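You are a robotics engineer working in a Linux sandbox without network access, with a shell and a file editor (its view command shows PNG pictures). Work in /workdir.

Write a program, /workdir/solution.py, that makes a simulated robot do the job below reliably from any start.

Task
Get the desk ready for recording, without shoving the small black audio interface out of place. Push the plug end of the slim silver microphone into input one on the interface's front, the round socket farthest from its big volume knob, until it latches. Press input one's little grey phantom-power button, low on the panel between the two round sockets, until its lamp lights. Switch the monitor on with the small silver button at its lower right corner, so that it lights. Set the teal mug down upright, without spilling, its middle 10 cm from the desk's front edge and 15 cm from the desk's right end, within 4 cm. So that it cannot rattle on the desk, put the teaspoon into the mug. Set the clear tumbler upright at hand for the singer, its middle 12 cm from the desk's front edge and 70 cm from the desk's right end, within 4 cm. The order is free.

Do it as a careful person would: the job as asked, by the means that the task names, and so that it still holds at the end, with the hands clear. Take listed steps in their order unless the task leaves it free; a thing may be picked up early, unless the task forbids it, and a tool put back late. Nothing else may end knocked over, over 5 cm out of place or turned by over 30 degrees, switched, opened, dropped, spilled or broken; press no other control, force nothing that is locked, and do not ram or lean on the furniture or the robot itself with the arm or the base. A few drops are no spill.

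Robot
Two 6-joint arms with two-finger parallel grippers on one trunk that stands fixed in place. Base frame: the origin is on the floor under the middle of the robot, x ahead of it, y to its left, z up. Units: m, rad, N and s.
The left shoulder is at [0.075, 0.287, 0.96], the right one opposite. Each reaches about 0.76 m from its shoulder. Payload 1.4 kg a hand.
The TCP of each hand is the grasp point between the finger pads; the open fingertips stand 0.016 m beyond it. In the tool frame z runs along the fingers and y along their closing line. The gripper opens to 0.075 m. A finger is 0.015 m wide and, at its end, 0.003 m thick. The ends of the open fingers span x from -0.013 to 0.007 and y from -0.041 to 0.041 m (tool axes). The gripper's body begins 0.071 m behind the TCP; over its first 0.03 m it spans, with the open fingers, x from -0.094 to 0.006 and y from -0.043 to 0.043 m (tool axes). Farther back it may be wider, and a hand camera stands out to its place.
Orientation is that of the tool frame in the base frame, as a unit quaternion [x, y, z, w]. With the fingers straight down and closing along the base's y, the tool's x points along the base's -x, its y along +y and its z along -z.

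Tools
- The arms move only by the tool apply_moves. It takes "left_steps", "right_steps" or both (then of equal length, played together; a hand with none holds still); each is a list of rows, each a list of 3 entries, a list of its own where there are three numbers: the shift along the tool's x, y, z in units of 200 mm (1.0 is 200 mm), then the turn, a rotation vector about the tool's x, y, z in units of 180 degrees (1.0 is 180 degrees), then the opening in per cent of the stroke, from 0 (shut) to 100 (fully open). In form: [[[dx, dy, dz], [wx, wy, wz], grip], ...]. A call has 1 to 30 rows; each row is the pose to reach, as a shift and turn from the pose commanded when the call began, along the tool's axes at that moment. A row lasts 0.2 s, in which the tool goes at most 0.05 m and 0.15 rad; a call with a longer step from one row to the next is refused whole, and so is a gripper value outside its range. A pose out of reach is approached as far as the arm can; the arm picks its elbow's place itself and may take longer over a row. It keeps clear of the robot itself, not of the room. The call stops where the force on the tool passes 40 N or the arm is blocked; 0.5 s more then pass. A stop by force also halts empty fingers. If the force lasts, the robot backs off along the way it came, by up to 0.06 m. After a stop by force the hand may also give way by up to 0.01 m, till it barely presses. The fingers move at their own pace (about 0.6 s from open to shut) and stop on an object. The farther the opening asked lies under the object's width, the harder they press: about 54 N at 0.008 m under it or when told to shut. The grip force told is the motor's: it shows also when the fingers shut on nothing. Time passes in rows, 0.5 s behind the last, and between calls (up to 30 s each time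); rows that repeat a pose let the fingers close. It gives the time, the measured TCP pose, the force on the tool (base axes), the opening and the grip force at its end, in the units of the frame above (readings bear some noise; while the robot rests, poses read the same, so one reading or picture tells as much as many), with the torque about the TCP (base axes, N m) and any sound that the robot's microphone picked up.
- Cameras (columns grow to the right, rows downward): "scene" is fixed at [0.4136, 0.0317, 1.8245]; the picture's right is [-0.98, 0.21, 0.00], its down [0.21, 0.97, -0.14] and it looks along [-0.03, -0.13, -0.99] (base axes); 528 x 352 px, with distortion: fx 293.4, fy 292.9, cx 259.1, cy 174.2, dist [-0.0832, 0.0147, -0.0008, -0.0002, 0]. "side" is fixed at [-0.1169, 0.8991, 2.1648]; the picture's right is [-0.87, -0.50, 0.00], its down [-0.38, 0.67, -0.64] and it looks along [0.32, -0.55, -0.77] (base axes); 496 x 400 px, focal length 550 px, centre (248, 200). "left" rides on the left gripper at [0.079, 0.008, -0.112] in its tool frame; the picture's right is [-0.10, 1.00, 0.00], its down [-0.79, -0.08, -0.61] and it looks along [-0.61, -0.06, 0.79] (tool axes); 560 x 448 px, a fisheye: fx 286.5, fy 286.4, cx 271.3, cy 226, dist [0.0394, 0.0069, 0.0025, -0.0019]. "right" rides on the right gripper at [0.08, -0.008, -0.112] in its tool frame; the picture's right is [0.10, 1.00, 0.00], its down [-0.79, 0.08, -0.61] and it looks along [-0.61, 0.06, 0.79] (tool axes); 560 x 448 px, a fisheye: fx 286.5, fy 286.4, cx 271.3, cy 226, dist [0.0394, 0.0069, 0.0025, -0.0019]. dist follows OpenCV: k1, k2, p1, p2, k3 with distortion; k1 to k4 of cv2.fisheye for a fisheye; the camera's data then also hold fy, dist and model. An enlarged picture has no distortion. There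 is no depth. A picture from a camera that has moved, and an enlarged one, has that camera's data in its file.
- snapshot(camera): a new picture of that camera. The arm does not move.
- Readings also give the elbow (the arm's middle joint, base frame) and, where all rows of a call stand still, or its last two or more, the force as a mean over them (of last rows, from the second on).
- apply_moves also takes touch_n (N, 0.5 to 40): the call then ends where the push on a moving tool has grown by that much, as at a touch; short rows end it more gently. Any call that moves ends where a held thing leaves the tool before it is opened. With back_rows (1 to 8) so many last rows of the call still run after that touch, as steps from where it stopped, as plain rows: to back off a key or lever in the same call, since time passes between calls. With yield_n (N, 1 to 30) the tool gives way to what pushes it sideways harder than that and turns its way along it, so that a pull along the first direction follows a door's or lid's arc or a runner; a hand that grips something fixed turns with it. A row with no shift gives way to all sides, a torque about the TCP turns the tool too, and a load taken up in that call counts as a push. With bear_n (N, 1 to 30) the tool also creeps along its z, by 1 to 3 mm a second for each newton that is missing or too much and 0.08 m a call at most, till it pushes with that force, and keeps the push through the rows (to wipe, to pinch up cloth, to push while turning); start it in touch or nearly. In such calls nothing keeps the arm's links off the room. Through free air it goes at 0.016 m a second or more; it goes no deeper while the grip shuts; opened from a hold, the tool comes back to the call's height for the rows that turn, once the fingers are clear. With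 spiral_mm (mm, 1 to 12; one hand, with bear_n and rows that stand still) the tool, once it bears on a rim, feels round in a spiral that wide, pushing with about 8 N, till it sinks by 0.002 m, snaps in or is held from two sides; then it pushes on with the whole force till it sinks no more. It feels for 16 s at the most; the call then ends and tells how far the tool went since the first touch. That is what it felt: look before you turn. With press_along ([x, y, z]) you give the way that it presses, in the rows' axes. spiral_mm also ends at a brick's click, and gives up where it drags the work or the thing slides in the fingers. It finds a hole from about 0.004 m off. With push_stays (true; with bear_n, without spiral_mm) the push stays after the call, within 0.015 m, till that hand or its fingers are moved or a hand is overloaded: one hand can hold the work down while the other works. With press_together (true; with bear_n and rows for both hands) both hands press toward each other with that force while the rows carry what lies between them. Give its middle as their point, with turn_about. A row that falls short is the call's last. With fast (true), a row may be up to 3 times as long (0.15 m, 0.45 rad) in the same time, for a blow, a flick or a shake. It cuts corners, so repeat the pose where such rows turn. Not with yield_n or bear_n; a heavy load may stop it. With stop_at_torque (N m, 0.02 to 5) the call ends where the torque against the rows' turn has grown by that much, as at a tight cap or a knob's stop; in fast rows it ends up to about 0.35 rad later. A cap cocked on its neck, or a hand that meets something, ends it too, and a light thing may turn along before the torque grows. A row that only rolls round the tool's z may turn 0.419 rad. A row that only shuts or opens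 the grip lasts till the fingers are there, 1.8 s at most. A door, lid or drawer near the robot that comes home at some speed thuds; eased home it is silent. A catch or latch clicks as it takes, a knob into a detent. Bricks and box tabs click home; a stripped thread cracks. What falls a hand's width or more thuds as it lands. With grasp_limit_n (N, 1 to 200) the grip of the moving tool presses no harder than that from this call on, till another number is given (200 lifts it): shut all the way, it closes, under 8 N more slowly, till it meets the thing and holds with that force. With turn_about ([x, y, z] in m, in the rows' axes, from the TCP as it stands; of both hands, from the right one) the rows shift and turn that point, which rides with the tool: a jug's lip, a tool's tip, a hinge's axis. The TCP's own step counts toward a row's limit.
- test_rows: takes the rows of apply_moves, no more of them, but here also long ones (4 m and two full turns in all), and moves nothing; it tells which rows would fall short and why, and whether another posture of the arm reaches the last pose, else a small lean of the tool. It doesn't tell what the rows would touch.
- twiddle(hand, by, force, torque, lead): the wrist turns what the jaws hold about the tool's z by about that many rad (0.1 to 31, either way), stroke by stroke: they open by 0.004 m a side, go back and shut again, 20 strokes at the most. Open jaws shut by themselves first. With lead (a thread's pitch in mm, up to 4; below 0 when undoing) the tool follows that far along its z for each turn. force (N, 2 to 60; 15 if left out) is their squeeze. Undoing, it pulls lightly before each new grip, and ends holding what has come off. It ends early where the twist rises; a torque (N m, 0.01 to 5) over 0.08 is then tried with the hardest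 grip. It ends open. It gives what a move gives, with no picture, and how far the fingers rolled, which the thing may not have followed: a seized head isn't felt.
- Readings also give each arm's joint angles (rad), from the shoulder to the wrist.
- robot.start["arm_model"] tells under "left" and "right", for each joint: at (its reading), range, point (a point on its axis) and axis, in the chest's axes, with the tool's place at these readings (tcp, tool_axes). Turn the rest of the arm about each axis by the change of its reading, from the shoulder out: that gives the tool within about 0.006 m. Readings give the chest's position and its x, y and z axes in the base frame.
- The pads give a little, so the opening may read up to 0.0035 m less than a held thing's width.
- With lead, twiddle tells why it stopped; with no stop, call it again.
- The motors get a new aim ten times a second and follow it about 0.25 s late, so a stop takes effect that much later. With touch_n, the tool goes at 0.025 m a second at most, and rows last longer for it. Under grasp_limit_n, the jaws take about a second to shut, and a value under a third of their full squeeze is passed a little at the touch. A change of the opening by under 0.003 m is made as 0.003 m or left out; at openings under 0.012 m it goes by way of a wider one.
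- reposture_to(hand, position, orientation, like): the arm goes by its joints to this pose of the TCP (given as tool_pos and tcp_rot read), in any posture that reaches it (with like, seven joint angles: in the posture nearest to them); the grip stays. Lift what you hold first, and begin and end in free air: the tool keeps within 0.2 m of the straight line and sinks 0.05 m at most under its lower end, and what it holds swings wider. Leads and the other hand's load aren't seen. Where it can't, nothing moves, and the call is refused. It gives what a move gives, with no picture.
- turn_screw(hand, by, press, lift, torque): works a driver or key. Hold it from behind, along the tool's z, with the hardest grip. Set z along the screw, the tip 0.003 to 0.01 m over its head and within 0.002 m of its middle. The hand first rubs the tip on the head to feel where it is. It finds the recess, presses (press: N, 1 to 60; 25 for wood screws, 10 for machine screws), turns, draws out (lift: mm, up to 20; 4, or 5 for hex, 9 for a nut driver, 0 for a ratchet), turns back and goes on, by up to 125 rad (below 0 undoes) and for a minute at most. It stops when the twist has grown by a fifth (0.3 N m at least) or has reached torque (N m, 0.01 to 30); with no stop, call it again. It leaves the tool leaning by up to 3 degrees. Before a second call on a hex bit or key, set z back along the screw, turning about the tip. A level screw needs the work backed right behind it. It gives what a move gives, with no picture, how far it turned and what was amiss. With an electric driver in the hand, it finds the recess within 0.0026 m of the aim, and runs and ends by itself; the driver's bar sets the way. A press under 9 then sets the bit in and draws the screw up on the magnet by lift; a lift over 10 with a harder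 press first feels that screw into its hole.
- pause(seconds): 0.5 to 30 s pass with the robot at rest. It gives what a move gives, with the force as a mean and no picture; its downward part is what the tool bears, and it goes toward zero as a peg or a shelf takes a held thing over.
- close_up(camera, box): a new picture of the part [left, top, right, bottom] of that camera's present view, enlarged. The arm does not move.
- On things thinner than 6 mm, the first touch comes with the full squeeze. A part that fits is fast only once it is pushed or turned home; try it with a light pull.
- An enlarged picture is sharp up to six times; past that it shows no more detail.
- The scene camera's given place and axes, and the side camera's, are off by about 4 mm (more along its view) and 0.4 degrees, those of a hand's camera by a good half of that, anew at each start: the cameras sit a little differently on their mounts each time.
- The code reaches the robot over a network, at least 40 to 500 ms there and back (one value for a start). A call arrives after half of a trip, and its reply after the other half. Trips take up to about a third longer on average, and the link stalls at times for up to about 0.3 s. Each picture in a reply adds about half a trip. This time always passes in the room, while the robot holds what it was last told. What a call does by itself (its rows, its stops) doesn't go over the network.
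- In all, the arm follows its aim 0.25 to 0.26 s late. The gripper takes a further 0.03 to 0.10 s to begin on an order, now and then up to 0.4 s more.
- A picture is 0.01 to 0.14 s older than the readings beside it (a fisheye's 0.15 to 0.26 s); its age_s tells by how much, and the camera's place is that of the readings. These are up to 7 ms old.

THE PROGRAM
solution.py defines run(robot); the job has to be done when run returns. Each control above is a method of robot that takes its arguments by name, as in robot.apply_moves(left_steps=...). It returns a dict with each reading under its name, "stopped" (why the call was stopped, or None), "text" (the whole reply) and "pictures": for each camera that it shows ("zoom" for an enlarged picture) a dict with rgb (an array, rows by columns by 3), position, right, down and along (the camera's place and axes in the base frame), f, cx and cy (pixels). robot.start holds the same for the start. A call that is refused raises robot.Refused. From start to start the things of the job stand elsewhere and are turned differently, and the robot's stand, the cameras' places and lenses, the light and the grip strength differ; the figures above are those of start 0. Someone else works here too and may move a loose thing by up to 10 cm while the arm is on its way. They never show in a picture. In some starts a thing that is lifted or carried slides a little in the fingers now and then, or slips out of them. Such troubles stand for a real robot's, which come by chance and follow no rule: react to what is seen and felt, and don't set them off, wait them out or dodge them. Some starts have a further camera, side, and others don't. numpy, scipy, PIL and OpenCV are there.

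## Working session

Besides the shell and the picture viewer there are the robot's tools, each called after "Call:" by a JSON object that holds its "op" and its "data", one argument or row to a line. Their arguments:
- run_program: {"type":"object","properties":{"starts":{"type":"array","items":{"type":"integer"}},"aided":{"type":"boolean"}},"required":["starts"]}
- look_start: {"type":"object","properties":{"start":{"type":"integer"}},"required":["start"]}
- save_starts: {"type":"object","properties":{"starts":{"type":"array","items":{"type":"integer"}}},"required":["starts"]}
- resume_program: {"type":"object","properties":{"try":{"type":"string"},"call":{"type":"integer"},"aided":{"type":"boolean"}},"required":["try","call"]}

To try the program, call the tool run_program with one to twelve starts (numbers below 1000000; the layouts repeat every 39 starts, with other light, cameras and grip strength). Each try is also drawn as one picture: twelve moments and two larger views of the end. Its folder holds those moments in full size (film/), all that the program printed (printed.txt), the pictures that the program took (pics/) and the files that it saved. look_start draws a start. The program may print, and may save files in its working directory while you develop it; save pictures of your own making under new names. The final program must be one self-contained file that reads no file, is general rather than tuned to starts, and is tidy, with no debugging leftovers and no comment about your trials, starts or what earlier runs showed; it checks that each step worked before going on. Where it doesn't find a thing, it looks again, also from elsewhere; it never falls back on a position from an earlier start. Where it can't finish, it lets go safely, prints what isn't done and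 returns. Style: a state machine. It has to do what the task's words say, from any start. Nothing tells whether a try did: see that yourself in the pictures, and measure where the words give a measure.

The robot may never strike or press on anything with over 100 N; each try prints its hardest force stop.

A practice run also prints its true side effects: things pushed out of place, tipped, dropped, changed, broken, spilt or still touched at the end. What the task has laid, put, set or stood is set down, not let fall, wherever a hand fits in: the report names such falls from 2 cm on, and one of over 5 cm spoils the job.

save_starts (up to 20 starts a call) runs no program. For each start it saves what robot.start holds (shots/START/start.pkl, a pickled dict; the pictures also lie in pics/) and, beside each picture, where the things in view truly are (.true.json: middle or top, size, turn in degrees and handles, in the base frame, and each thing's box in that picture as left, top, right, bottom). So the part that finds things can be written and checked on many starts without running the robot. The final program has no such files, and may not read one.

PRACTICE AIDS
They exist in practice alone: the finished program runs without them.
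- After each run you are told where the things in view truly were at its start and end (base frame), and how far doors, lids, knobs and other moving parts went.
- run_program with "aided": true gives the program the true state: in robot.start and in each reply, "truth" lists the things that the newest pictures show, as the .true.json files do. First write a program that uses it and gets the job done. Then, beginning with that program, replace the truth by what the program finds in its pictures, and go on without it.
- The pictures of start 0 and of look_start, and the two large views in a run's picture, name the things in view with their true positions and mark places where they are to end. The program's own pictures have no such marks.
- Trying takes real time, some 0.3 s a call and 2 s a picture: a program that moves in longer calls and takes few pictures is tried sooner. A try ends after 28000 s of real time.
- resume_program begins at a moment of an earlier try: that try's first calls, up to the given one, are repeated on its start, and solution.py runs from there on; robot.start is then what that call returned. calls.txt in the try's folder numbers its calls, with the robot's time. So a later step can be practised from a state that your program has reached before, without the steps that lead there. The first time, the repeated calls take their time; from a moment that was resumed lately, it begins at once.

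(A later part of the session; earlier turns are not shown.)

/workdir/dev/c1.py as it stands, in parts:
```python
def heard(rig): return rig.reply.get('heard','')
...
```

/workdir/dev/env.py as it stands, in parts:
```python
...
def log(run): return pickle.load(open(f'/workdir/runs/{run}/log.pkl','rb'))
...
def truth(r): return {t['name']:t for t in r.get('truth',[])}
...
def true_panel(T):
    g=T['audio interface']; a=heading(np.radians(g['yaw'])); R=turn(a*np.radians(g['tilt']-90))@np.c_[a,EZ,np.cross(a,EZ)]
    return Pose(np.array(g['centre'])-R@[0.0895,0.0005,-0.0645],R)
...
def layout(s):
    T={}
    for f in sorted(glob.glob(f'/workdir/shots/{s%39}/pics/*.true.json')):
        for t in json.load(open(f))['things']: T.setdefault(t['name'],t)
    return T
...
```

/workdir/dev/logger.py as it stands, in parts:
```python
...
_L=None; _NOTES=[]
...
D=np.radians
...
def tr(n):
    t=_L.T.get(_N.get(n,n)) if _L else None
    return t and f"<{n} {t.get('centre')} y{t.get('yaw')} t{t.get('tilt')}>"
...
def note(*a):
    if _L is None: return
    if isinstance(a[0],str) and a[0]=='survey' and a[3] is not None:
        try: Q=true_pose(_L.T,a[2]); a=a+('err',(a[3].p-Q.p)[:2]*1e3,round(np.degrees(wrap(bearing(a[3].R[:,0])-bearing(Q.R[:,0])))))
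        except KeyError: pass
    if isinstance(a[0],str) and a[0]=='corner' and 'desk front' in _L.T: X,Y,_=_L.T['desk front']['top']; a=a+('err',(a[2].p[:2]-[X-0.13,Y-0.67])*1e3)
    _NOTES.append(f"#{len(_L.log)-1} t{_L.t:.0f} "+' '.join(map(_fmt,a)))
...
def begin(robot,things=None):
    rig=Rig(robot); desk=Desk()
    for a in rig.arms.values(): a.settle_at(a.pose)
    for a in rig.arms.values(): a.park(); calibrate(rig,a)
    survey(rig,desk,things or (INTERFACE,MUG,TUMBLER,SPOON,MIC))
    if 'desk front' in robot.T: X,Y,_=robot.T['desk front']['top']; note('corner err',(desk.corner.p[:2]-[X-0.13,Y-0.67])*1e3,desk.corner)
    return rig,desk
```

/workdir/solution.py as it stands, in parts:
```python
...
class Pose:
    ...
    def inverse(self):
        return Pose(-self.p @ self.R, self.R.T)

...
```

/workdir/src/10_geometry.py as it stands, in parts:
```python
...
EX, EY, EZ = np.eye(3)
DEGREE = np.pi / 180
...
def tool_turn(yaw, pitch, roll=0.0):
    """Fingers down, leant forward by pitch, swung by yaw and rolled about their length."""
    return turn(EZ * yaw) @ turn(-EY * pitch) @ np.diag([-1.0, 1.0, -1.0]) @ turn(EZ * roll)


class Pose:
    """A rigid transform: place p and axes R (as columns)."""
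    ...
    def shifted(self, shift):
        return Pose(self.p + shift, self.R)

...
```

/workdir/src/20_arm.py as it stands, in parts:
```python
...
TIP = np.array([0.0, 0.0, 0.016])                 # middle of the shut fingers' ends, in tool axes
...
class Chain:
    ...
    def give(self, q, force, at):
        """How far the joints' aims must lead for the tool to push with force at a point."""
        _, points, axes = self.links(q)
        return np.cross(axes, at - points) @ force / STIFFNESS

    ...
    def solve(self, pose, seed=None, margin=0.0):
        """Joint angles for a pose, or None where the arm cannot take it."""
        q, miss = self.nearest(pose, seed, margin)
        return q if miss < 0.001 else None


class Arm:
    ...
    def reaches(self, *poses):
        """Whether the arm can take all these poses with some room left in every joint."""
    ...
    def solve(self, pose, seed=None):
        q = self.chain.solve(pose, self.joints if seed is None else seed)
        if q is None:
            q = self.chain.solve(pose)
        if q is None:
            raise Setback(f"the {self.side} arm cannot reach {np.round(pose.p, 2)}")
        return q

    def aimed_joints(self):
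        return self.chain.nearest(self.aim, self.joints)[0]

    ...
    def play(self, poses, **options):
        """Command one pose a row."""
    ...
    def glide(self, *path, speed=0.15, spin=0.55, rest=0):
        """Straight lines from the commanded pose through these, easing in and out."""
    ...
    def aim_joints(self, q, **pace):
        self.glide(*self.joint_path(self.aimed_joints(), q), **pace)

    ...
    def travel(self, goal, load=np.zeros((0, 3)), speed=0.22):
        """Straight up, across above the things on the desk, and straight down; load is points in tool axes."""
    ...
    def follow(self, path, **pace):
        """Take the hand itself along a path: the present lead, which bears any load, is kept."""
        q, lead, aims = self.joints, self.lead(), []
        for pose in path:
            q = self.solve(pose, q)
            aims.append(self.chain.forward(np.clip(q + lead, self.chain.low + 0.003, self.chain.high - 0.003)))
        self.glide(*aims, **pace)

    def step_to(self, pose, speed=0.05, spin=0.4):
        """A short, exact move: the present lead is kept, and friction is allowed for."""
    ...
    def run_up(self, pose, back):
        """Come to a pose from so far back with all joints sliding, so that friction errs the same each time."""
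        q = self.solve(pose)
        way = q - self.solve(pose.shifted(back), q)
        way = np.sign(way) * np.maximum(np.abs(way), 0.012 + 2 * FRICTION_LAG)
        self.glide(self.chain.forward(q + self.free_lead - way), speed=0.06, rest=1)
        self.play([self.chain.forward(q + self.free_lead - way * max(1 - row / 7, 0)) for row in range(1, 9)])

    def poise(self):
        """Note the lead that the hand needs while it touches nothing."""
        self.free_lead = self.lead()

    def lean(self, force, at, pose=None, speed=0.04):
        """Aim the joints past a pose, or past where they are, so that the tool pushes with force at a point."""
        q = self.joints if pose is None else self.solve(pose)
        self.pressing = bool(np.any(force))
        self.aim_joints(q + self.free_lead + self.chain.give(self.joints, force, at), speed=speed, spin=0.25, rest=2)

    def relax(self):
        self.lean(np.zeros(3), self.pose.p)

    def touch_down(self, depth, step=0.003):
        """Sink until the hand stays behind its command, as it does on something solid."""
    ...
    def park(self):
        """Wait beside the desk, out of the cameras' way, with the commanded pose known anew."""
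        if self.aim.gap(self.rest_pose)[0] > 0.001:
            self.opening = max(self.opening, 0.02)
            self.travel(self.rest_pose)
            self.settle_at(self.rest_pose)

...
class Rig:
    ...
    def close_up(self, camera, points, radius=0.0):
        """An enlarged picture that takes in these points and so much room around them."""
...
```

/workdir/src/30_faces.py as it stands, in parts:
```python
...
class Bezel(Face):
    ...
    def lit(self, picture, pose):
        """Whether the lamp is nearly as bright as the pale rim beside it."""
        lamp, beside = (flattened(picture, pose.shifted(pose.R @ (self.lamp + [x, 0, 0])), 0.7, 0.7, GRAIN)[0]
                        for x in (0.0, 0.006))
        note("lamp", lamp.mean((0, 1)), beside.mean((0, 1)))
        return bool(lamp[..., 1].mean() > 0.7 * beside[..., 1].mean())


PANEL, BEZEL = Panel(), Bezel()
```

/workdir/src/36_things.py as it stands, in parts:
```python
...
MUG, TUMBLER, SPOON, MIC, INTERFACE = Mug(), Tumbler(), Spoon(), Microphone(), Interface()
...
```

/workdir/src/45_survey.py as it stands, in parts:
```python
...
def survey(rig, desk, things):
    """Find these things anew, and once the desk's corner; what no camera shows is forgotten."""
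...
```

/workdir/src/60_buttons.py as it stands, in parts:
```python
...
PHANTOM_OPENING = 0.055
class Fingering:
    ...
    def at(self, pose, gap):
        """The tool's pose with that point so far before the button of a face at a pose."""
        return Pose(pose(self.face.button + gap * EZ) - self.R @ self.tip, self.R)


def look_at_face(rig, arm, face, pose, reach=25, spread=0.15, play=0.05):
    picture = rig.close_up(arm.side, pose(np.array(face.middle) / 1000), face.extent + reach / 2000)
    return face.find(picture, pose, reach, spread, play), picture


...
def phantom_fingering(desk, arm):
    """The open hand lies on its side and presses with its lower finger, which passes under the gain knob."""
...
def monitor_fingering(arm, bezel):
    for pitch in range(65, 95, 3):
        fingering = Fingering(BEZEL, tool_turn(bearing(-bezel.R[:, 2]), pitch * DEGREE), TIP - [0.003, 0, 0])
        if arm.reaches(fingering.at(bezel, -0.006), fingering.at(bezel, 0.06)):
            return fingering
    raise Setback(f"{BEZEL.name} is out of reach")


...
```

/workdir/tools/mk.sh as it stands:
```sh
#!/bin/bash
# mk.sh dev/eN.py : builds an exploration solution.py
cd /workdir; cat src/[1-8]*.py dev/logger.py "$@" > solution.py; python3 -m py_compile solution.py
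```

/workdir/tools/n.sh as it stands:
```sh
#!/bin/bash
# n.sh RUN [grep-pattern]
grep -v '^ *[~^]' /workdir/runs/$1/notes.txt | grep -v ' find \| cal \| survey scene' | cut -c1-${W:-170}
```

```bash
cd /workdir && cat > /tmp/a.py <<'E'
exec(open('dev/env.py').read())
import os
def rel(T):
    P=true_panel(T); return P.inverse()(T['headphone plug']['centre'])*1e3
for d in sorted(glob.glob('runs/01[0-7]*')+glob.glob('runs/00[89]*')+glob.glob('runs/03[02]*')):
    if not os.path.exists(d+'/log.pkl'): continue
    L=log(d[5:])
    P=[truth(r) for n,k,r in L if 'headphone plug' in truth(r) and 'audio interface' in truth(r)]
    if P: print(d[5:],rel(P[0]).round(0),rel(P[-1]).round(0),P[0]['audio interface']['yaw'],P[-1]['audio interface']['yaw'],((np.array(P[-1]['audio interface']['centre'])-P[0]['audio interface']['centre'])*1e3).round())
o={}
for s in range(39):
    T=layout(s)
    if 'headphone plug' in T: o.setdefault((T['audio interface']['yaw'],T['audio interface']['tilt'],*rel(T).round(0)[:2]),[]).append(s)
    else: o.setdefault((T['audio interface']['yaw'],T['audio interface']['tilt']),[]).append(s)
print(o)
E
python3 /tmp/a.py | sed 's/np.float64//g'; grep -n "def main" -A22 runs/009_start5/solution.py | cut -c1-200 | tail -24
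```

```text
008_start0 [184. -15.  -3.] [194.  -9.  -3.] -84.0 -90.0 [  5.  11. -10.]
009_start5 [185. -14.  -3.] [194.  -9.  -5.] -79.0 -80.0 [ -3.   2. -10.]
010_start0 [184. -15.  -3.] [194.  -9.  -3.] -84.0 -91.0 [  3.  14. -10.]
012_start3 [184. -15.  -3.] [184.  -6.  -5.] -84.0 -95.0 [11. -8.  1.]
013_start0 [184. -15.  -3.] [176. -12.  -2.] -84.0 -78.0 [-14. -21.  -8.]
013_start4 [184. -15.  -3.] [184. -15.  -3.] -84.0 -84.0 [0. 0. 0.]
014_start0 [184. -15.  -3.] [194.  -9.  -5.] -84.0 -87.0 [ -1.   4. -10.]
015_start0 [184. -15.  -3.] [193.  -9.  -5.] -84.0 -88.0 [ -4.   9. -10.]
015_start2 [184. -15.  -3.] [194.  -9.  -3.] -84.0 -90.0 [  1.  13. -10.]
015_start3 [184. -15.  -3.] [194.  -9.  -4.] -84.0 -90.0 [  0.  13. -10.]
015_start4 [184. -15.  -3.] [195. -10.  -4.] -84.0 -92.0 [ -1.  17. -10.]
015_start5 [185. -14.  -3.] [194.  -9.  -4.] -79.0 -85.0 [ -5.  15. -10.]
015_start9 [184. -15.  -3.] [184. -15.  -3.] -84.0 -84.0 [1. 1. 0.]
016_start0 [184. -15.  -3.] [195. -14.  -5.] -84.0 -107.0 [28. 24. -4.]
016_start3 [184. -15.  -3.] [176. -11.  -5.] -84.0 -100.0 [13.  3. -9.]
017_start0 [184. -15.  -3.] [194.  -9.  -4.] -84.0 -98.0 [ 10.  19. -10.]
030_start0 [184. -15.  -3.] [194.  -9.  -4.] -84.0 -86.0 [ -8.   3. -10.]
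032_start1 [185. -14.  -3.] [178. -11.  -1.] -79.0 -81.0 [-7.  0. -9.]
032_start9 [184. -15.  -3.] [194.  -9.  -5.] -84.0 -90.0 [  1.   3. -10.]
{(-84.0, 81, (184.0), (-15.0)): [0, 2, 4, 6, 8, 9, 10, 11, 13, 15, 16, 17, 19, 21, 22, 23, 24, 25, 26, 27, 30, 32, 33, 35, 37, 38], (-79.0, 82, (185.0), (-14.0)): [1, 5, 7, 20, 28, 29, 31, 34, 36], (-84.0, 81): [3, 12, 14, 18]}
546:def main(robot):
547-    rig=Rig(robot); T=truth(robot.start); L,R=rig.left,rig.right
548-    def tag(t): robot.log[-1][2]['tag']=t
549-    resync(rig)
550-    P=true_panel(T)
551-    L.opening=0; R.opening=0
552-    def look(t):
553-        rig.close_up('left',P([0.09,-0.01,0]),0.125); tag(t); print(truth(robot.log[-1][2]).get('audio interface'))
554-        rig.close_up('left',P([0.185,-0.02,0]),0.05); tag(t)
555-    Rm=tool_turn(D(-60),D(55),D(0)); p=Pose(P([-0.04,0,0.09]),Rm); p.p[2]=0.765
556-    swing(L,p.shifted([0,0,0.13])); L.glide(p,rest=1); look('a')
557-    Rm=tool_turn(D(60),D(50),D(0)); p=Pose(P([0.23,0,0.03]),Rm); p.p[2]=0.765
558-    swing(R,p.shifted([0,0,0.15])); R.glide(p,rest=1); rig.close_up('right',P([0.19,-0.02,-0.02]),0.08); tag('r')
559-    R.glide(p.shifted([0,0,0.13]))
560-    Rm=tool_turn(D(25),D(35),D(0)); top=P([0.05,0.0215,-0.05]); p=Pose(top-Rm@TIP,Rm)
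561-    R.glide(p.shifted([0,0,0.06]),p.shifted([0,0,0.012]),rest=1)
562-    for dz in (0.0,-0.005,-0.010,-0.015,-0.02,-0.03,0.03):
563-        st=R.run([p.shifted([0,0,dz])],0.02,rest=2); print(dz,st,R.force,R.pose.p-p.p,[l for l in rig.reply['text'].split('\n') if 'heard' in l]); look('b')
```

```bash
cd /workdir && cat > /tmp/a.py <<'E'
exec(open('dev/env.py').read())
L=log('032_start9')
for i in list(range(608,620))+list(range(388,393)):
    n,k,r=L[i]
    if 'left_tool_pos' in r:
        rows=np.array([x[0] for x in k['left_steps']])*200 if 'left_steps' in k else None
        print(i,r['by'][2:5],r['left_tool_pos'],r['left_joint angles'],r['left_wrist_force'],r['right_wrist_force'],len(rows),rows[-1].round(1),(np.array(k['left_steps'][-1][1])*180).round(1))
print({s:(layout(s).get('usb stick') or {}).get('centre') for s in (0,2)}, truth(L[607][2]).get('usb stick'))
E
python3 /tmp/a.py | cut -c1-300; cat dev/c1.py | head -40
```

```text
608 ['glide', 'follow', 'switch_monitor_on'] [0.5858, 0.1392, 0.8986] [0.319, 0.508, 0.0, 1.948, -0.454, 1.653, 0.035] [-4.5, 0.7, 0.5] [1.4, 2.6, -1.5] 11 [-67.6 -31.5 128.9] [ 11.5 -10.7   7.1]
610 ['glide', 'step_to', 'press'] [0.6322, 0.1416, 0.8958] [0.279, 0.651, 0.0, 1.723, -0.375, 1.611, 0.016] [-4.1, 0.2, 1.1] [0.8, 3.4, -0.5] 8 [-9.3 12.7 41.8] [0.2 1.1 0. ]
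612 ['glide', 'step_to', 'press'] [0.6415, 0.1399, 0.8899] [0.279, 0.695, 0.0, 1.662, -0.344, 1.614, 0.017] [-5.7, 0.1, 0.4] [0.6, 2.7, -0.7] 3 [ 0.8  1.4 10.9] [-0.9  0.5 -0.6]
614 ['glide', 'run_up', 'press'] [0.6419, 0.1387, 0.8913] [0.286, 0.693, 0.0, 1.66, -0.347, 1.639, 0.038] [1.6, 0.2, 1.0] [0.9, 2.2, -1.2] 2 [-2.2 -7.8 -3.2] [-0.3 -0.7 -0.9]
615 ['run_up', 'press', 'switch_monitor_on'] [0.6493, 0.1397, 0.8912] [0.279, 0.717, 0.0, 1.623, -0.337, 1.63, 0.03] [-6.3, 0.5, 1.0] [0.9, 3.3, -1.3] 8 [-1.3  7.1 10.4] [0.4 0.4 0.7]
616 ['glide', 'aim_joints', 'lean'] [0.6514, 0.1395, 0.8907] [0.279, 0.724, 0.0, 1.602, -0.314, 1.628, 0.03] [-7.5, 1.2, 1.6] [0.4, 1.9, -1.1] 4 [-1.4  0.   2.6] [ 0.  0. -0.]
617 ['glide', 'aim_joints', 'lean'] [0.6502, 0.1399, 0.8902] [0.279, 0.721, 0.0, 1.614, -0.33, 1.63, 0.031] [3.4, -2.4, 0.1] [1.3, 2.2, -1.7] 3 [ 3.9  2.5 -8.3] [-0.9  0.3 -0.5]
618 ['glide', 'press', 'switch_monitor_on'] [0.6202, 0.1486, 0.8762] [0.279, 0.653, 0.0, 1.775, -0.386, 1.63, 0.031] [5.6, -1.8, -1.7] [0.5, 1.6, -1.6] 4 [ 12.4   0.5 -21.7] [0. 0. 0.]
388 ['glide', 'aim_joints', 'lean'] [0.4229, -0.0006, 0.7999] [0.826, 0.754, 0.0, 2.395, -1.04, 2.189, 1.904] [-5.9, 2.8, 2.8] [-1.3, -1.2, 14.3] 4 [-1.  -3.1  0.9] [ 0.5 -0.3 -0.4]
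389 ['glide', 'aim_joints', 'lean'] [0.4232, -0.0005, 0.8001] [0.824, 0.752, 0.0, 2.395, -1.04, 2.189, 1.902] [-6.1, 2.0, 1.5] [-0.7, -1.6, 14.3] 4 [-1.  -3.1  0.9] [ 0.5 -0.3 -0.4]
390 ['glide', 'aim_joints', 'lean'] [0.4234, -0.0001, 0.8003] [0.824, 0.752, 0.0, 2.395, -1.042, 2.19, 1.902] [-4.7, 0.4, 1.7] [-0.8, -1.6, 13.7] 5 [-1.3 -4.1  1.2] [ 0.7 -0.4 -0.5]
391 ['glide', 'aim_joints', 'lean'] [0.4167, -0.0009, 0.7965] [0.84, 0.752, 0.0, 2.403, -1.028, 2.201, 1.915] [1.5, -0.4, -1.6] [-1.0, -0.8, 14.4] 5 [  7.   20.1 -14.3] [-3.   1.7  2.5]
392 ['glide', 'press', 'press_phantom'] [0.3902, 0.0, 0.7916] [0.902, 0.738, 0.0, 2.468, -1.038, 2.251, 1.951] [0.6, 0.2, 0.1] [-0.3, -0.5, 2.4] 4 [  4.4  11.1 -22. ] [0. 0. 0.]
{0: None, 2: None} {'name': 'usb stick', 'centre': [0.579, 0.178, 0.732], 'size': [0.018, 0.008, 0.055], 'yaw': -105.0, 'tilt': 90, 'foot_top_z': [0.728, 0.736]}
def heard(rig): return rig.reply.get('heard','')
def calibrate(rig,arm):
    pic=rig.close_up(arm.side,arm.pose([[0.005,-0.04,0.013],[0.005,0.04,0.013]]),0.016)
    o=camera_offset(pic,arm.pose,arm.width); print(arm.side,'cam',None if o is None else o*1e3)
    if o is not None: arm.mount=arm.mount.shifted(o)
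def lean(arm,q,force,at,speed=0.04,**k):
    aim=np.clip(q+arm.chain.give(arm.joints,force,at),arm.chain.low,arm.chain.high)
    return arm.run(arm.joint_path(arm.solve(arm.aim),aim),speed,spin=0.25,rest=2,**k)
def box(rig,robot):
    rig.snapshot('scene'); t=truth(robot.log[-1][2]).get('audio interface'); return t and (t['centre'],t['yaw'],t['tilt'])
def hold(rig,P,N,robot):
    R=rig.right; R.opening=0
    spot=P([0.03,0.0215,-0.05])
    for pitch in range(30,60,5):
        Rm=tool_turn(D(62),D(pitch)); p=Pose(spot-Rm@TIP,Rm)
        if R.chain.solve(p.shifted([0.01,0.01,0.03]),margin=0.05) is not None: break
    swing(R,p.shifted([0,0,0.12])); R.glide(p.shifted([0,0,0.035]),speed=0.08); R.glide(p.shifted([0,0,0.02]),speed=0.03,rest=2)
    f0=R.force; a0=R.aim; z0=R.pose.p[2]; lead=R.lead()
    for i in range(1,12):
        R.run([a0.shifted([0,0,-0.004*i])],0.03,rest=1)
        if R.pose.p[2]-(z0-0.004*i)>0.004: break
    print('touch',((R.pose(TIP)-spot)*1e3).round(1),R.force-f0)
    for f in (2,3,4,6,9,14,N):
        st=lean(R,R.joints+lead,-f*EZ,R.pose(TIP)); print(f,st,((R.pose(TIP)-spot)*1e3).round(1),R.force-f0)
    print(box(rig,robot)); return lead
def approach(arm,pose,back,lead=None,rows=3,**k):
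    q=arm.solve(pose); way=q-arm.solve(pose.shifted(back),q); way=np.sign(way)*np.maximum(np.abs(way),0.012+2*FRICTION_LAG)
    aim=q+(arm.lead() if lead is None else lead); F=arm.chain.forward
    arm.run([F(aim-way)],0.06,rest=1); arm.play([F(aim-way*(1-(i+1)/rows)) for i in range(rows)]+[F(aim)],**k)
    return (arm.pose.p-pose.p)*1e3
def which(robot):
    import glob,json
    p=np.array(robot.start['pictures']['scene']['position'])
    for s in range(39):
        q=np.array(json.load(open(glob.glob(f'/workdir/shots/{s}/pics/*scene.json')[0]))['position'])
        if np.abs(p-q).max()<2e-3: return s
def touch_top(R,spot,yaw,pitches):
    R.opening=0
    for pitch in pitches:
        Rm=tool_turn(D(yaw),D(pitch)); p=Pose(spot-Rm@TIP,Rm)
```

```bash
cd /workdir && cat > dev/x1.py <<'E'
def true_bezel(T):
    o=np.array(T['desk front']['top'])-[0.385,0.25,0.728]
    return Pose(o+[0.722,0.135,0.868],np.c_[-EY,EZ,-EX])
def which(robot):
    import glob,json
    p=np.array(robot.start['pictures']['scene']['position'])
    for s in range(39):
        q=np.array(json.load(open(glob.glob(f'/workdir/shots/{s}/pics/*scene.json')[0]))['position'])
        if np.abs(p-q).max()<2e-3: return s
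def settle(rig,desk,a,n,F):
    arm, spot = rig.right, desk.panel()([a, 0.0215, n])
    poses = (Pose(spot - R @ TIP, R) for R in (tool_turn(62 * DEGREE, pitch * DEGREE) for pitch in range(30, 65, 5)))
    pose = next((pose for pose in poses if arm.reaches(pose.shifted([0.01, 0.01, 0.04]))), None)
    arm.opening = 0.0
    arm.travel(pose.shifted(0.045 * EZ)); arm.glide(pose.shifted(0.03 * EZ), speed=0.03, rest=2)
    arm.touch_down(0.056, 0.004); t0=arm.pose(TIP); left=-desk.panel().R[:,0]
    note('touch',(t0-spot)*1e3,tr('box'))
    for f in (3,F): arm.lean(-f*EZ,arm.pose(TIP)); note('down',f,(arm.pose(TIP)-t0)*1e3,tr('box'))
    t1=arm.pose(TIP)
    for f in np.arange(1.0,F*1.1,0.7):
        arm.lean(-F*EZ+f*left,arm.pose(TIP)); d=arm.pose(TIP)-t1; note('left',f,d*1e3,tr('box'),tr('headphone plug'))
        if d[2]<-0.003 or d@left>0.012: break
    arm.lean(-F*EZ,arm.pose(TIP)); arm.relax(); arm.glide(arm.aim.shifted(0.04*EZ),speed=0.06); note('after',tr('box'),tr('headphone plug')); arm.park()
def line_up(arm,pose,back):
    for _ in range(3):
        arm.run_up(pose,back); miss=arm.pose.p-pose.p; arm.poise(); note('  miss',miss*1e3)
        if np.linalg.norm(miss)<0.0007: break
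def push(rig,arm,fg,pose,out,depth,force,name,slow=False):
    rig.heard=''
    line_up(arm,fg.at(pose,0.004),0.01*out)
    q=arm.solve(fg.at(pose,-depth))+arm.free_lead; g=arm.chain.give(arm.joints,-force*out,arm.pose(fg.tip)); q0=arm.aimed_joints()
    F=arm.chain.forward
    arm.play([F(q0+(q-q0)*s) for s in np.linspace(0,1,5)[1:]]+[F(q+g*s) for s in (0.33,0.66,1,1)])
    note('in',force,(pose.inverse()(arm.pose(fg.tip))-fg.face.button)*1e3,rig.heard.strip(),_L.T.get(name,{}).get('now'))
    back=arm.solve(fg.at(pose,0.03))
    if slow:
        for gap in (0,0.002,0.004,0.006,0.008,0.010):
            arm.aim_joints(arm.solve(fg.at(pose,gap))+arm.free_lead,rest=1); note('  out',gap,rig.heard.strip(),_L.T.get(name,{}).get('now'))
    arm.play([F(q)]+[F(q+(back+arm.free_lead-q)*s) for s in (0.4,0.8,1,1)])
    note('out',(pose.inverse()(arm.pose(fg.tip))-fg.face.button)*1e3,rig.heard.strip())
def phantom(rig,desk,second,count):
    arm,panel=rig.left,desk.panel(); fg=phantom_fingering(desk,arm); arm.opening=PHANTOM_OPENING
    sh=lambda p: p.shifted(p.R[:,0]*0.043*second)
    arm.travel(fg.at(sh(panel),0.045).shifted(0.02*EZ))
    panel=look_at_face(rig,arm,PANEL,panel,35,0.2,0.15)[0]
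    for gap in (0.02,0.01):
        arm.step_to(fg.at(sh(panel),gap)); panel=look_at_face(rig,arm,PANEL,panel,10,0.07)[0]
    arm.poise()
    for i in range(count):
        push(rig,arm,fg,sh(panel),panel.R[:,2],0.0012,1.0,'input two phantom power button' if second else 'input one phantom power button')
        rig.close_up('left',panel([0.08,0,0]),0.12); note('front',tr('box'))
    arm.glide(arm.aim.shifted(0.02*panel.R[:,2])); arm.park()
def monitor(rig,desk,robot):
    arm=rig.left; b0=true_bezel(robot.T); fg=monitor_fingering(arm,b0); arm.opening=0
    arm.travel(fg.at(b0,0.15)); arm.follow([fg.at(b0,0.06)],rest=2)
    b,pic=look_at_face(rig,arm,BEZEL,b0,play=0.05); BEZEL.lit(pic,b)
    arm.step_to(fg.at(b,0.025)); b,pic=look_at_face(rig,arm,BEZEL,Pose(b.p,b0.R),10,0.07); b=Pose(b.p,b0.R); arm.poise()
    for depth,force,slow in ((0.0012,1,0),(0.0012,1,0),(0.0012,1,1),(0.0012,1,1),(0.001,0,1),(0.0005,0,1),(0.0,0.5,0),(0.002,2,0),(0.002,0,1)):
        push(rig,arm,fg,b,-EX,depth,force,'monitor power button',slow)
        pic=rig.close_up('left',b.p,0.05); BEZEL.lit(pic,b)
    arm.glide(arm.aim.shifted(-0.1*EX)); arm.park()
def shove(rig,robot,d):
    arm=rig.left; arm.opening=0; o=np.array(robot.T['desk front']['top'])-[0.335,0.25,0.728]; c=o+[0.579,0.178,0.728]
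    R=tool_turn(0,D(45)); arm.travel(Pose(c+[-0.05,0,0.05]-R@TIP,R)); note(tr('usb stick'))
def main(robot):
    s=which(robot); rig,desk=begin(robot,(INTERFACE,MIC,TUMBLER))
    settle(rig,desk,*{0:(0.05,-0.045,6),1:(0.08,-0.035,6),2:(0.03,-0.048,9),5:(0.11,-0.025,5)}[s]); survey(rig,desk,(INTERFACE,))
    if s==0: phantom(rig,desk,1,1)
    if s==2: phantom(rig,desk,1,2)
    if s==5: phantom(rig,desk,0,3)
    if s==1: monitor(rig,desk,robot)
E
tools/mk.sh dev/x1.py
```

```text
(no output)
```

Call:
{"op": "run_program", "data": {
  "starts": [0,1,2,5],
  "aided": true
}}

```text
start 0: the program ran to its end; ended at 113 s after 66 calls; force stops 0; side effects: none; picture: runs/033_start0/film.png
truly, at the start (base frame, m): audio interface middle [0.555, -0.057, 0.761], turned -84.0 degrees; mug middle [0.394, -0.339, 0.775], turned 103.0 degrees; desk front top [0.385, 0.25, 0.728], turned -90.0 degrees; teaspoon middle [0.336, -0.147, 0.735], turned 14.0 degrees; tumbler middle [0.449, 0.307, 0.774], turned -91.0 degrees; condenser microphone middle [0.332, 0.2, 0.738], turned -90.0 degrees; input one gain knob middle [0.48, 0.003, 0.78], turned to 0.0 degrees (shut 0.0, open 270.0); input two gain knob middle [0.484, -0.04, 0.781], turned to 0.0 degrees (shut 0.0, open 270.0); monitor mix knob middle [0.487, -0.059, 0.78], turned to 135.0 degrees (shut 0.0, open 270.0); main volume knob middle [0.492, -0.129, 0.776], turned to 45.0 degrees (shut 0.0, open 270.0); memory card middle [0.546, 0.182, 0.729], turned -78.0 degrees; headphone volume knob middle [0.497, -0.158, 0.783], turned to 0.0 degrees (shut 0.0, open 270.0); headphone plug middle [0.502, -0.158, 0.755], turned -84.0 degrees
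truly, at the end (base frame, m): audio interface middle [0.553, -0.049, 0.751], turned -88.0 degrees; input one phantom power button middle [0.484, 0.015, 0.741], slid to -0.0 (shut 0.0, open 0.002); mug middle [0.394, -0.339, 0.775], turned 103.0 degrees; desk front top [0.385, 0.25, 0.728], turned -90.0 degrees; teaspoon middle [0.336, -0.147, 0.735], turned 14.0 degrees; tumbler middle [0.449, 0.307, 0.774], turned -91.0 degrees
truly, parts that move: input one gain knob turns from 0 (shut) to 270 (open) degrees: 0 at the start, 0 to 0 on the way, 0 at the end; input two gain knob turns from 0 (shut) to 270 (open) degrees: 0 at the start, 0 to 0.1 on the way, 0.1 at the end; monitor mix knob turns from 0 (shut) to 270 (open) degrees: 135 at the start, 135 to 135 on the way, 135 at the end; main volume knob turns from 0 (shut) to 270 (open) degrees: 45 at the start, 45 to 45 on the way, 45 at the end; headphone volume knob turns from 0 (shut) to 270 (open) degrees: 0 at the start, 0 to 0 on the way, 0 at the end; monitor power button slides from 0 (shut) to 2 (open) mm: -0 at the start, -0 to -0 on the way, -0 at the end; right speaker power switch turns from -11 (shut) to 11 (open) degrees: -11 at the start, -11 to -11 on the way, -11 at the end; enter key slides from 0 (shut) to 2 (open) mm: -0 at the start, -0 to -0 on the way, -0 at the end

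start 1: the program ran to its end; ended at 225 s after 147 calls; force stops 0; side effects: none; picture: runs/033_start1/film.png
truly, at the start (base frame, m): audio interface middle [0.559, -0.111, 0.761], turned -79.0 degrees; mug middle [0.496, -0.325, 0.775], turned 83.0 degrees; desk front top [0.385, 0.2, 0.728], turned -90.0 degrees; teaspoon middle [0.347, -0.085, 0.735], turned -48.0 degrees; tumbler middle [0.448, 0.308, 0.774], turned -109.0 degrees; condenser microphone middle [0.332, 0.15, 0.738], turned -90.0 degrees; monitor mix knob middle [0.491, -0.119, 0.779], turned to 135.0 degrees (shut 0.0, open 270.0); input two gain knob middle [0.487, -0.101, 0.78], turned to 0.0 degrees (shut 0.0, open 270.0); main volume knob middle [0.502, -0.189, 0.776], turned to 45.0 degrees (shut 0.0, open 270.0); headphone volume knob middle [0.51, -0.217, 0.783], turned to 0.0 degrees (shut 0.0, open 270.0); input one gain knob middle [0.478, -0.058, 0.779], turned to 0.0 degrees (shut 0.0, open 270.0); headphone plug middle [0.515, -0.217, 0.755], turned -79.0 degrees; memory card middle [0.546, 0.132, 0.729], turned -78.0 degrees; enter key middle [0.584, 0.19, 0.736], slid to -0.0 (shut 0.0, open 0.002); keypad point key middle [0.584, 0.208, 0.736], slid to -0.0 (shut 0.0, open 0.002); keypad zero key middle [0.583, 0.234, 0.736], slid to -0.0 (shut 0.0, open 0.002)
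truly, at the end (base frame, m): audio interface middle [0.559, -0.107, 0.761], turned -79.0 degrees; mug middle [0.496, -0.325, 0.775], turned 83.0 degrees; desk front top [0.385, 0.2, 0.728], turned -90.0 degrees; teaspoon middle [0.347, -0.085, 0.735], turned -48.0 degrees; tumbler middle [0.448, 0.308, 0.774], turned -109.0 degrees; wireless mouse middle [0.39, 0.62, 0.752], turned -90.0 degrees
truly, parts that move: monitor mix knob turns from 0 (shut) to 270 (open) degrees: 135 at the start, 135 to 135 on the way, 135 at the end; input two gain knob turns from 0 (shut) to 270 (open) degrees: 0 at the start, 0 to 0 on the way, 0 at the end; main volume knob turns from 0 (shut) to 270 (open) degrees: 45 at the start, 45 to 45 on the way, 45 at the end; headphone volume knob turns from 0 (shut) to 270 (open) degrees: 0 at the start, 0 to 0 on the way, 0 at the end; input one gain knob turns from 0 (shut) to 270 (open) degrees: 0 at the start, 0 to 0 on the way, 0 at the end; enter key slides from 0 (shut) to 2 (open) mm: -0 at the start, -0 to -0 on the way, -0 at the end; keypad point key slides from 0 (shut) to 2 (open) mm: -0 at the start, -0 to -0 on the way, -0 at the end; keypad zero key slides from 0 (shut) to 2 (open) mm: -0 at the start, -0 to -0 on the way, -0 at the end

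start 2: the program ran to its end; ended at 118 s after 76 calls; force stops 0; side effects: none; picture: runs/033_start2/film.png
truly, at the start (base frame, m): audio interface middle [0.605, -0.107, 0.761], turned -84.0 degrees; mug middle [0.557, -0.417, 0.775], turned -16.0 degrees; desk front top [0.435, 0.2, 0.728], turned -90.0 degrees; teaspoon middle [0.419, -0.235, 0.735], turned -77.0 degrees; tumbler middle [0.534, 0.169, 0.774], turned 1.0 degrees; condenser microphone middle [0.382, 0.15, 0.738], turned -90.0 degrees; monitor mix knob middle [0.537, -0.109, 0.78], turned to 135.0 degrees (shut 0.0, open 270.0); main volume knob middle [0.542, -0.179, 0.776], turned to 45.0 degrees (shut 0.0, open 270.0); input two gain knob middle [0.534, -0.09, 0.781], turned to 0.0 degrees (shut 0.0, open 270.0); headphone volume knob middle [0.547, -0.208, 0.783], turned to 0.0 degrees (shut 0.0, open 270.0); input one gain knob middle [0.53, -0.047, 0.78], turned to 0.0 degrees (shut 0.0, open 270.0); headphone plug middle [0.552, -0.208, 0.755], turned -84.0 degrees; memory card middle [0.596, 0.132, 0.729], turned -78.0 degrees
truly, at the end (base frame, m): audio interface middle [0.605, -0.103, 0.758], turned -85.0 degrees; input one phantom power button middle [0.533, -0.042, 0.755], slid to -0.0 (shut 0.0, open 0.002); mug middle [0.557, -0.417, 0.775], turned -16.0 degrees; desk front top [0.435, 0.2, 0.728], turned -90.0 degrees; teaspoon middle [0.419, -0.235, 0.735], turned -77.0 degrees; tumbler middle [0.534, 0.169, 0.774], turned 1.0 degrees
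truly, parts that move: monitor mix knob turns from 0 (shut) to 270 (open) degrees: 135 at the start, 135 to 135 on the way, 135 at the end; main volume knob turns from 0 (shut) to 270 (open) degrees: 45 at the start, 45 to 45 on the way, 45 at the end; input two gain knob turns from 0 (shut) to 270 (open) degrees: 0 at the start, 0 to 0 on the way, 0 at the end; headphone volume knob turns from 0 (shut) to 270 (open) degrees: 0 at the start, 0 to 0 on the way, 0 at the end; input one gain knob turns from 0 (shut) to 270 (open) degrees: 0 at the start, 0 to 0 on the way, 0 at the end; monitor power button slides from 0 (shut) to 2 (open) mm: -0 at the start, -0 to -0 on the way, -0 at the end; input one phantom power button slides from 0 (shut) to 2 (open) mm: -0 at the start, -0 to -0 on the way, -0 at the end; right speaker power switch turns from -11 (shut) to 11 (open) degrees: -11 at the start, -11 to -11 on the way, -11 at the end

start 5: the program ran to its end; ended at 131 s after 84 calls; force stops 0; side effects: phones plug was pushed out of place; interface was pushed out of place; picture: runs/033_start5/film.png
truly, at the start (base frame, m): audio interface middle [0.559, -0.061, 0.761], turned -79.0 degrees; mug middle [0.419, -0.274, 0.775], turned -62.0 degrees; desk front top [0.385, 0.25, 0.728], turned -90.0 degrees; teaspoon middle [0.413, -0.045, 0.735], turned -84.0 degrees; tumbler middle [0.533, 0.138, 0.775], turned 98.0 degrees; condenser microphone middle [0.332, 0.2, 0.738], turned -90.0 degrees; input two gain knob middle [0.487, -0.051, 0.78], turned to 0.0 degrees (shut 0.0, open 270.0); monitor mix knob middle [0.491, -0.069, 0.779], turned to 135.0 degrees (shut 0.0, open 270.0); input one gain knob middle [0.478, -0.008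, 0.779], turned to 0.0 degrees (shut 0.0, open 270.0); main volume knob middle [0.503, -0.139, 0.776], turned to 45.0 degrees (shut 0.0, open 270.0); headphone volume knob middle [0.51, -0.167, 0.783], turned to 0.0 degrees (shut 0.0, open 270.0); headphone plug middle [0.515, -0.167, 0.755], turned -79.0 degrees; memory card middle [0.546, 0.182, 0.729], turned -78.0 degrees
truly, at the end (base frame, m): audio interface middle [0.56, -0.043, 0.751], turned -88.0 degrees; input one phantom power button middle [0.491, 0.021, 0.741], slid to -0.0 (shut 0.0, open 0.002); monitor power button middle [0.721, 0.135, 0.868], slid to -0.0 (shut 0.0, open 0.002); mug middle [0.419, -0.274, 0.775], turned -62.0 degrees; desk front top [0.385, 0.25, 0.728], turned -90.0 degrees; teaspoon middle [0.413, -0.045, 0.735], turned -84.0 degrees; tumbler middle [0.533, 0.138, 0.775], turned 98.0 degrees
truly, parts that move: input two gain knob turns from 0 (shut) to 270 (open) degrees: 0 at the start, 0 to 0 on the way, 0 at the end; monitor mix knob turns from 0 (shut) to 270 (open) degrees: 135 at the start, 135 to 135 on the way, 135 at the end; input one gain knob turns from 0 (shut) to 270 (open) degrees: 0 at the start, 0 to 0.8 on the way, 0.8 at the end; main volume knob turns from 0 (shut) to 270 (open) degrees: 45 at the start, 45 to 45 on the way, 45 at the end; headphone volume knob turns from 0 (shut) to 270 (open) degrees: 0 at the start, 0 to 0 on the way, 0 at the end; right speaker power switch turns from -11 (shut) to 11 (open) degrees: -11 at the start, -11 to -11 on the way, -11 at the end; input one release tab turns from 0 (shut) to 30 (open) degrees: -0 at the start, -0 to -0 on the way, -0 at the end; input two release tab turns from 0 (shut) to 30 (open)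 degrees: -0 at the start, -0 to -0 on the way, -0 at the end
```

```bash
cd /workdir && for s in 0 1 2 5; do echo "-- $s"; tools/n.sh 033_start$s | grep -v 'corner\|gap ' | sed 's/headphone plug/hp/; s/^#\([0-9]*\) t[0-9]* /\1 /; s/, /,/g' | cut -c1-120; done
```

```text
-- 0
33 touch [5.6 1.5 7.6] <box [0.555,-0.057,0.761] y-84.0 t81>
34 down 3 [-1.474 0.692 -1.126] <box [0.555,-0.056,0.761] y-84.0 t82>
35 down 6 [-8.6 2.8 -7.2] <box [0.55,-0.054,0.763] y-85.0 t90>
36 left 1 [-1.7 3.4 -0.2] <box [0.55,-0.054,0.763] y-85.0 t90> <hp [0.498,-0.155,0.757] y-84.0 t87>
37 left 1.7 [-2.2 4.  0.2] <box [0.55,-0.053,0.763] y-85.0 t90> <hp [0.498,-0.155,0.757] y-84.0 t87>
38 left 2.4 [-2.5 5.1 0.2] <box [0.55,-0.053,0.763] y-85.0 t90> <hp [0.498,-0.155,0.757] y-84.0 t87>
39 left 3.1 [-4.8 9.7 -0.1] <box [0.55,-0.053,0.763] y-85.0 t90> <hp [0.497,-0.154,0.757] y-84.0 t87>
40 left 3.8 [-8.2 17.1 -0.7] <box [0.55,-0.052,0.763] y-85.0 t90> <hp [0.497,-0.154,0.757] y-84.0 t88>
43 after <box [0.556,-0.055,0.761] y-84.0 t81> <hp [0.502,-0.157,0.755] y-84.0 t78>
58   miss [0.4  0.161 0.527]
59 in 1 [ -9.1 -13.5  0.2]  -0
60 out [ -2.7 -11.1 27.6] 
61 front <box [0.553,-0.049,0.751] y-88.0 t90>
66 end real 200 cpu 5.09
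-- 1
31 touch [ 4.7 0. 13.6] <box [0.559,-0.111,0.761] y-79.0 t82>
32 down 3 [-1.266 -0.063 -1.  ] <box [0.559,-0.111,0.761] y-79.0 t83>
33 down 6 [-8.3 1.5 -5.4] <box [0.554,-0.109,0.762] y-79.0 t90>
34 left 1 [-1.2 2.2 0.1] <box [0.554,-0.109,0.762] y-79.0 t90> <hp [0.511,-0.215,0.756] y-79.0 t86>
35 left 1.7 [-1.6 3.  0.1] <box [0.554,-0.109,0.762] y-79.0 t90> <hp [0.511,-0.215,0.756] y-79.0 t86>
36 left 2.4 [-1.9 4.4 0.4] <box [0.554,-0.109,0.763] y-79.0 t90> <hp [0.511,-0.215,0.757] y-79.0 t87>
37 left 3.1 [-4.1 9.6 0.1] <box [0.554,-0.107,0.763] y-80.0 t90> <hp [0.511,-0.214,0.757] y-79.0 t87>
38 left 3.8 [-8.7 20.5 -0.4] <box [0.553,-0.105,0.763] y-80.0 t90> <hp [0.51,-0.212,0.757] y-79.0 t88>
41 after <box [0.559,-0.107,0.761] y-79.0 t81> <hp [0.515,-0.213,0.755] y-78.0 t79>
51 lamp [ 85.9 90.8 123.6] [204. 198.7 203.1]
55   miss [-0.357 0.414 0.417]
56   ! click  ['push','monitor','main','run']
56 in 1 [ 0.5 0.9 -1.7] click 0.0009
57   ! click,click,click  ['push','monitor','main','run']
57 out [ -4.7 -17.9 29.3] click click,click,click
58 lamp [205.2 198.6 203.4] [217.8 217.3 227.1]
60   miss [ 0.142 -0.286 0.017]
61 in 1 [ 0.8 1.3 -2. ]  -0
62   ! click,click,click  ['push','monitor','main','run']
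62 out [ -4.8 -17.9 29.8] click,click,click
63 lamp [214.5 208.2 213.2] [225.2 224.8 234.1]
65   miss [ 0.043 -0.186 -0.183]
66   ! click  ['push','monitor','main','run']
66 in 1 [-0.7 0.2 -1.7] click -0
67   out 0 click -0
68   out 0.002 click -0
69   ! click,click  ['glide','aim_joints','push','monitor']
69   out 0.004 click   click,click -0
70   out 0.006 click   click,click -0
71   out 0.008 click   click,click -0
72   out 0.01 click   click,click -0
73 out [ -4.8 -18.7 29.5] click   click,click
74 lamp [204.1 197.8 202.7] [225.1 225.1 233.4]
76   miss [0.242 0.314 0.317]
77   ! click  ['push','monitor','main','run']
77 in 1 [-0.2 1.5 -2.1] click -0
78   ! click  ['glide','aim_joints','push','monitor']
78   out 0 click click -0
79   ! click,click,click  ['glide','aim_joints','push','monitor']
79   out 0.002 click click click,click,click -0
80   ! click  ['glide','aim_joints','push','monitor']
80   out 0.004 click click click,click,click click -0
81   out 0.006 click click click,click,click click -0
82   out 0.008 click click click,click,click click -0
83   out 0.01 click click click,click,click click -0
84 out [ -4.6 -16.3 28.9] click click click,click,click click
85 lamp [213.7 207.1 212.6] [227.4 227. 235.6]
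87   miss [-0.158 0.514 -0.483]
89   miss [ 0. -0.6 1.9]
91   miss [-0.158 0.214 -1.483]
92 in 0 [ 0.554 -0.415 -0.208]  -0
93   out 0  -0
94   out 0.002  -0
95   out 0.004  -0
96   out 0.006  -0
97   out 0.008  -0
98   out 0.01  -0
99 out [ -4. -17.4 29.2] 
100 lamp [223. 215.5 220.7] [235.8 235.4 242.5]
102   miss [0.443 0.314 0.917]
104   miss [-0.458 1.314 -0.683]
106   miss [ 0.043 -1.086 1.317]
107 in 0 [ 1.23 -1.498 0.388]  -0
108   out 0  -0
109   out 0.002  -0
110   out 0.004  -0
111   out 0.006  -0
112   out 0.008  -0
113   out 0.01  -0
114 out [ -4.7 -18.3 29.1] 
115 lamp [221.4 214.8 220.9] [226.5 226.5 235.7]
117   miss [-0.058 -0.586 -1.183]
119   miss [0.043 0.314 0.617]
120 in 0.5 [-0.063 0.529 -0.919]  -0
121 out [ -4.6 -18.5 29.9] 
122 lamp [209.2 203.1 208.2] [225.2 225. 233.8]
124   miss [-0.158 -0.486 -0.183]
125   ! click  ['push','monitor','main','run']
125 in 2 [-0.4 -0.4 -1.9] click -0
126 out [ -5.8 -20.5 30.2] click
127 lamp [197.6 192.2 198. ] [212.2 212.3 222.7]
129   miss [ 0.443 -0.386 -0.883]
131   miss [0. 0.6 1.6]
133   miss [ 0.142 -0.486 0.717]
134 in 0 [-0.4 -2.5 -0.2]  -0
135   out 0  -0
136   out 0.002  -0
137   out 0.004  -0
138   out 0.006  -0
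139   out 0.008  -0
140   out 0.01  -0
141 out [ -5.4 -18.8 29.4] 
142 lamp [202.7 196.3 200.5] [138.2 138.5 155.9]
147 end real 392 cpu 5.68
-- 2
29 touch [ 0.3 -1.9 9.8] <box [0.605,-0.107,0.761] y-84.0 t81>
30 down 3 [-1.5 -0.7 -1.3] <box [0.605,-0.106,0.761] y-84.0 t82>
31 down 9 [-8.6 0.6 -8. ] <box [0.6,-0.104,0.763] y-85.0 t90>
32 left 1 [-1.6 3.  0. ] <box [0.6,-0.104,0.763] y-85.0 t90> <hp [0.548,-0.206,0.757] y-85.0 t87>
33 left 1.7 [-2.2 4.  0.1] <box [0.6,-0.104,0.763] y-85.0 t90> <hp [0.548,-0.205,0.757] y-85.0 t87>
34 left 2.4 [-2.3 4.6 0.1] <box [0.6,-0.104,0.763] y-85.0 t90> <hp [0.548,-0.205,0.757] y-85.0 t87>
35 left 3.1 [-3.  5.8 0.2] <box [0.6,-0.103,0.763] y-85.0 t90> <hp [0.548,-0.205,0.757] y-84.0 t87>
36 left 3.8 [-4.1 8.9 -0. ] <box [0.599,-0.103,0.763] y-85.0 t90> <hp [0.547,-0.205,0.757] y-84.0 t87>
37 left 4.5 [-8.1 17.1 -0.7] <box [0.599,-0.102,0.763] y-85.0 t90> <hp [0.547,-0.204,0.757] y-84.0 t87>
40 after <box [0.605,-0.105,0.761] y-84.0 t81> <hp [0.552,-0.207,0.755] y-84.0 t78>
55   miss [ 0.024 -0.964 -0.406]
57   miss [-1.2 0.9 -2.3]
59   miss [ 1. -1.1 3.2]
60 in 1 [-1.051 -1.153 -1.112]  0.0007
61 out [ -5.4 -15.7 27.3] 
62 front <box [0.605,-0.105,0.759] y-84.0 t83>
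64   miss [0.624 0.636 0.894]
66   miss [-0.9 0.3 -2.7]
68   miss [0. 0.2 1.6]
69 in 1 [-1.6 -0.8 -1.5]  -0
70 out [ -4.2 -16.8 27.4] 
71 front <box [0.605,-0.103,0.758] y-85.0 t84>
76 end real 226 cpu 5.38
-- 5
31 touch [ 5. -0.8 13.5] <box [0.559,-0.061,0.761] y-79.0 t82>
32 down 3 [-1.3 -0.5 -1.6] <box [0.559,-0.061,0.761] y-79.0 t83>
33 down 5 [-1.7 -0.4 -2.6] <box [0.559,-0.061,0.76] y-79.0 t84>
34 left 1 [-2.3 1.5 -0.4] <box [0.557,-0.061,0.761] y-79.0 t85> <hp [0.515,-0.166,0.754] y-79.0 t81>
35 left 1.7 [-6.1 5.4 -0.5] <box [0.555,-0.058,0.762] y-79.0 t89> <hp [0.512,-0.165,0.756] y-79.0 t85>
36 left 2.4 [-9.1 13.7 -1.1] <box [0.555,-0.052,0.762] y-81.0 t90> <hp [0.509,-0.159,0.756] y-80.0 t88>
39 after <box [0.559,-0.043,0.751] y-87.0 t90> <hp [0.504,-0.151,0.742] y-88.0 t90>
54   miss [ 1.6 -1.7 8.3]
56   miss [ 2.5 -0.3 3.8]
58   miss [ 0.9 -1.  1.9]
59   ! click,click  ['push','phantom','main','run']
59 in 1 [-0.279 0.397 -1.317] click,click 0.0015
60 out [ -5. -12.7 31.7] click,click
61 front <box [0.56,-0.043,0.751] y-87.0 t90>
63   miss [-0.41  0.906 -0.831]
65   miss [-0.81  0.206 0.269]
67   miss [ 0.49 -0.694 0.369]
68   ! click  ['push','phantom','main','run']
68 in 1 [-0.536 -1.002 -1.463] click 0.0015
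69 out [ -4.6 -11.7 30.2] click
70 front <box [0.56,-0.043,0.751] y-88.0 t90>
72   miss [0.69 0.106 0.969]
74   miss [-0.01 -1.394 -0.131]
76   miss [ 0.49  0.806 -0.431]
77 in 1 [-1.328 -0.548 -0.689]  0.0006
78 out [ -5.1 -12.  30.6] 
79 front <box [0.56,-0.043,0.751] y-88.0 t90>
84 end real 221 cpu 5.34
```

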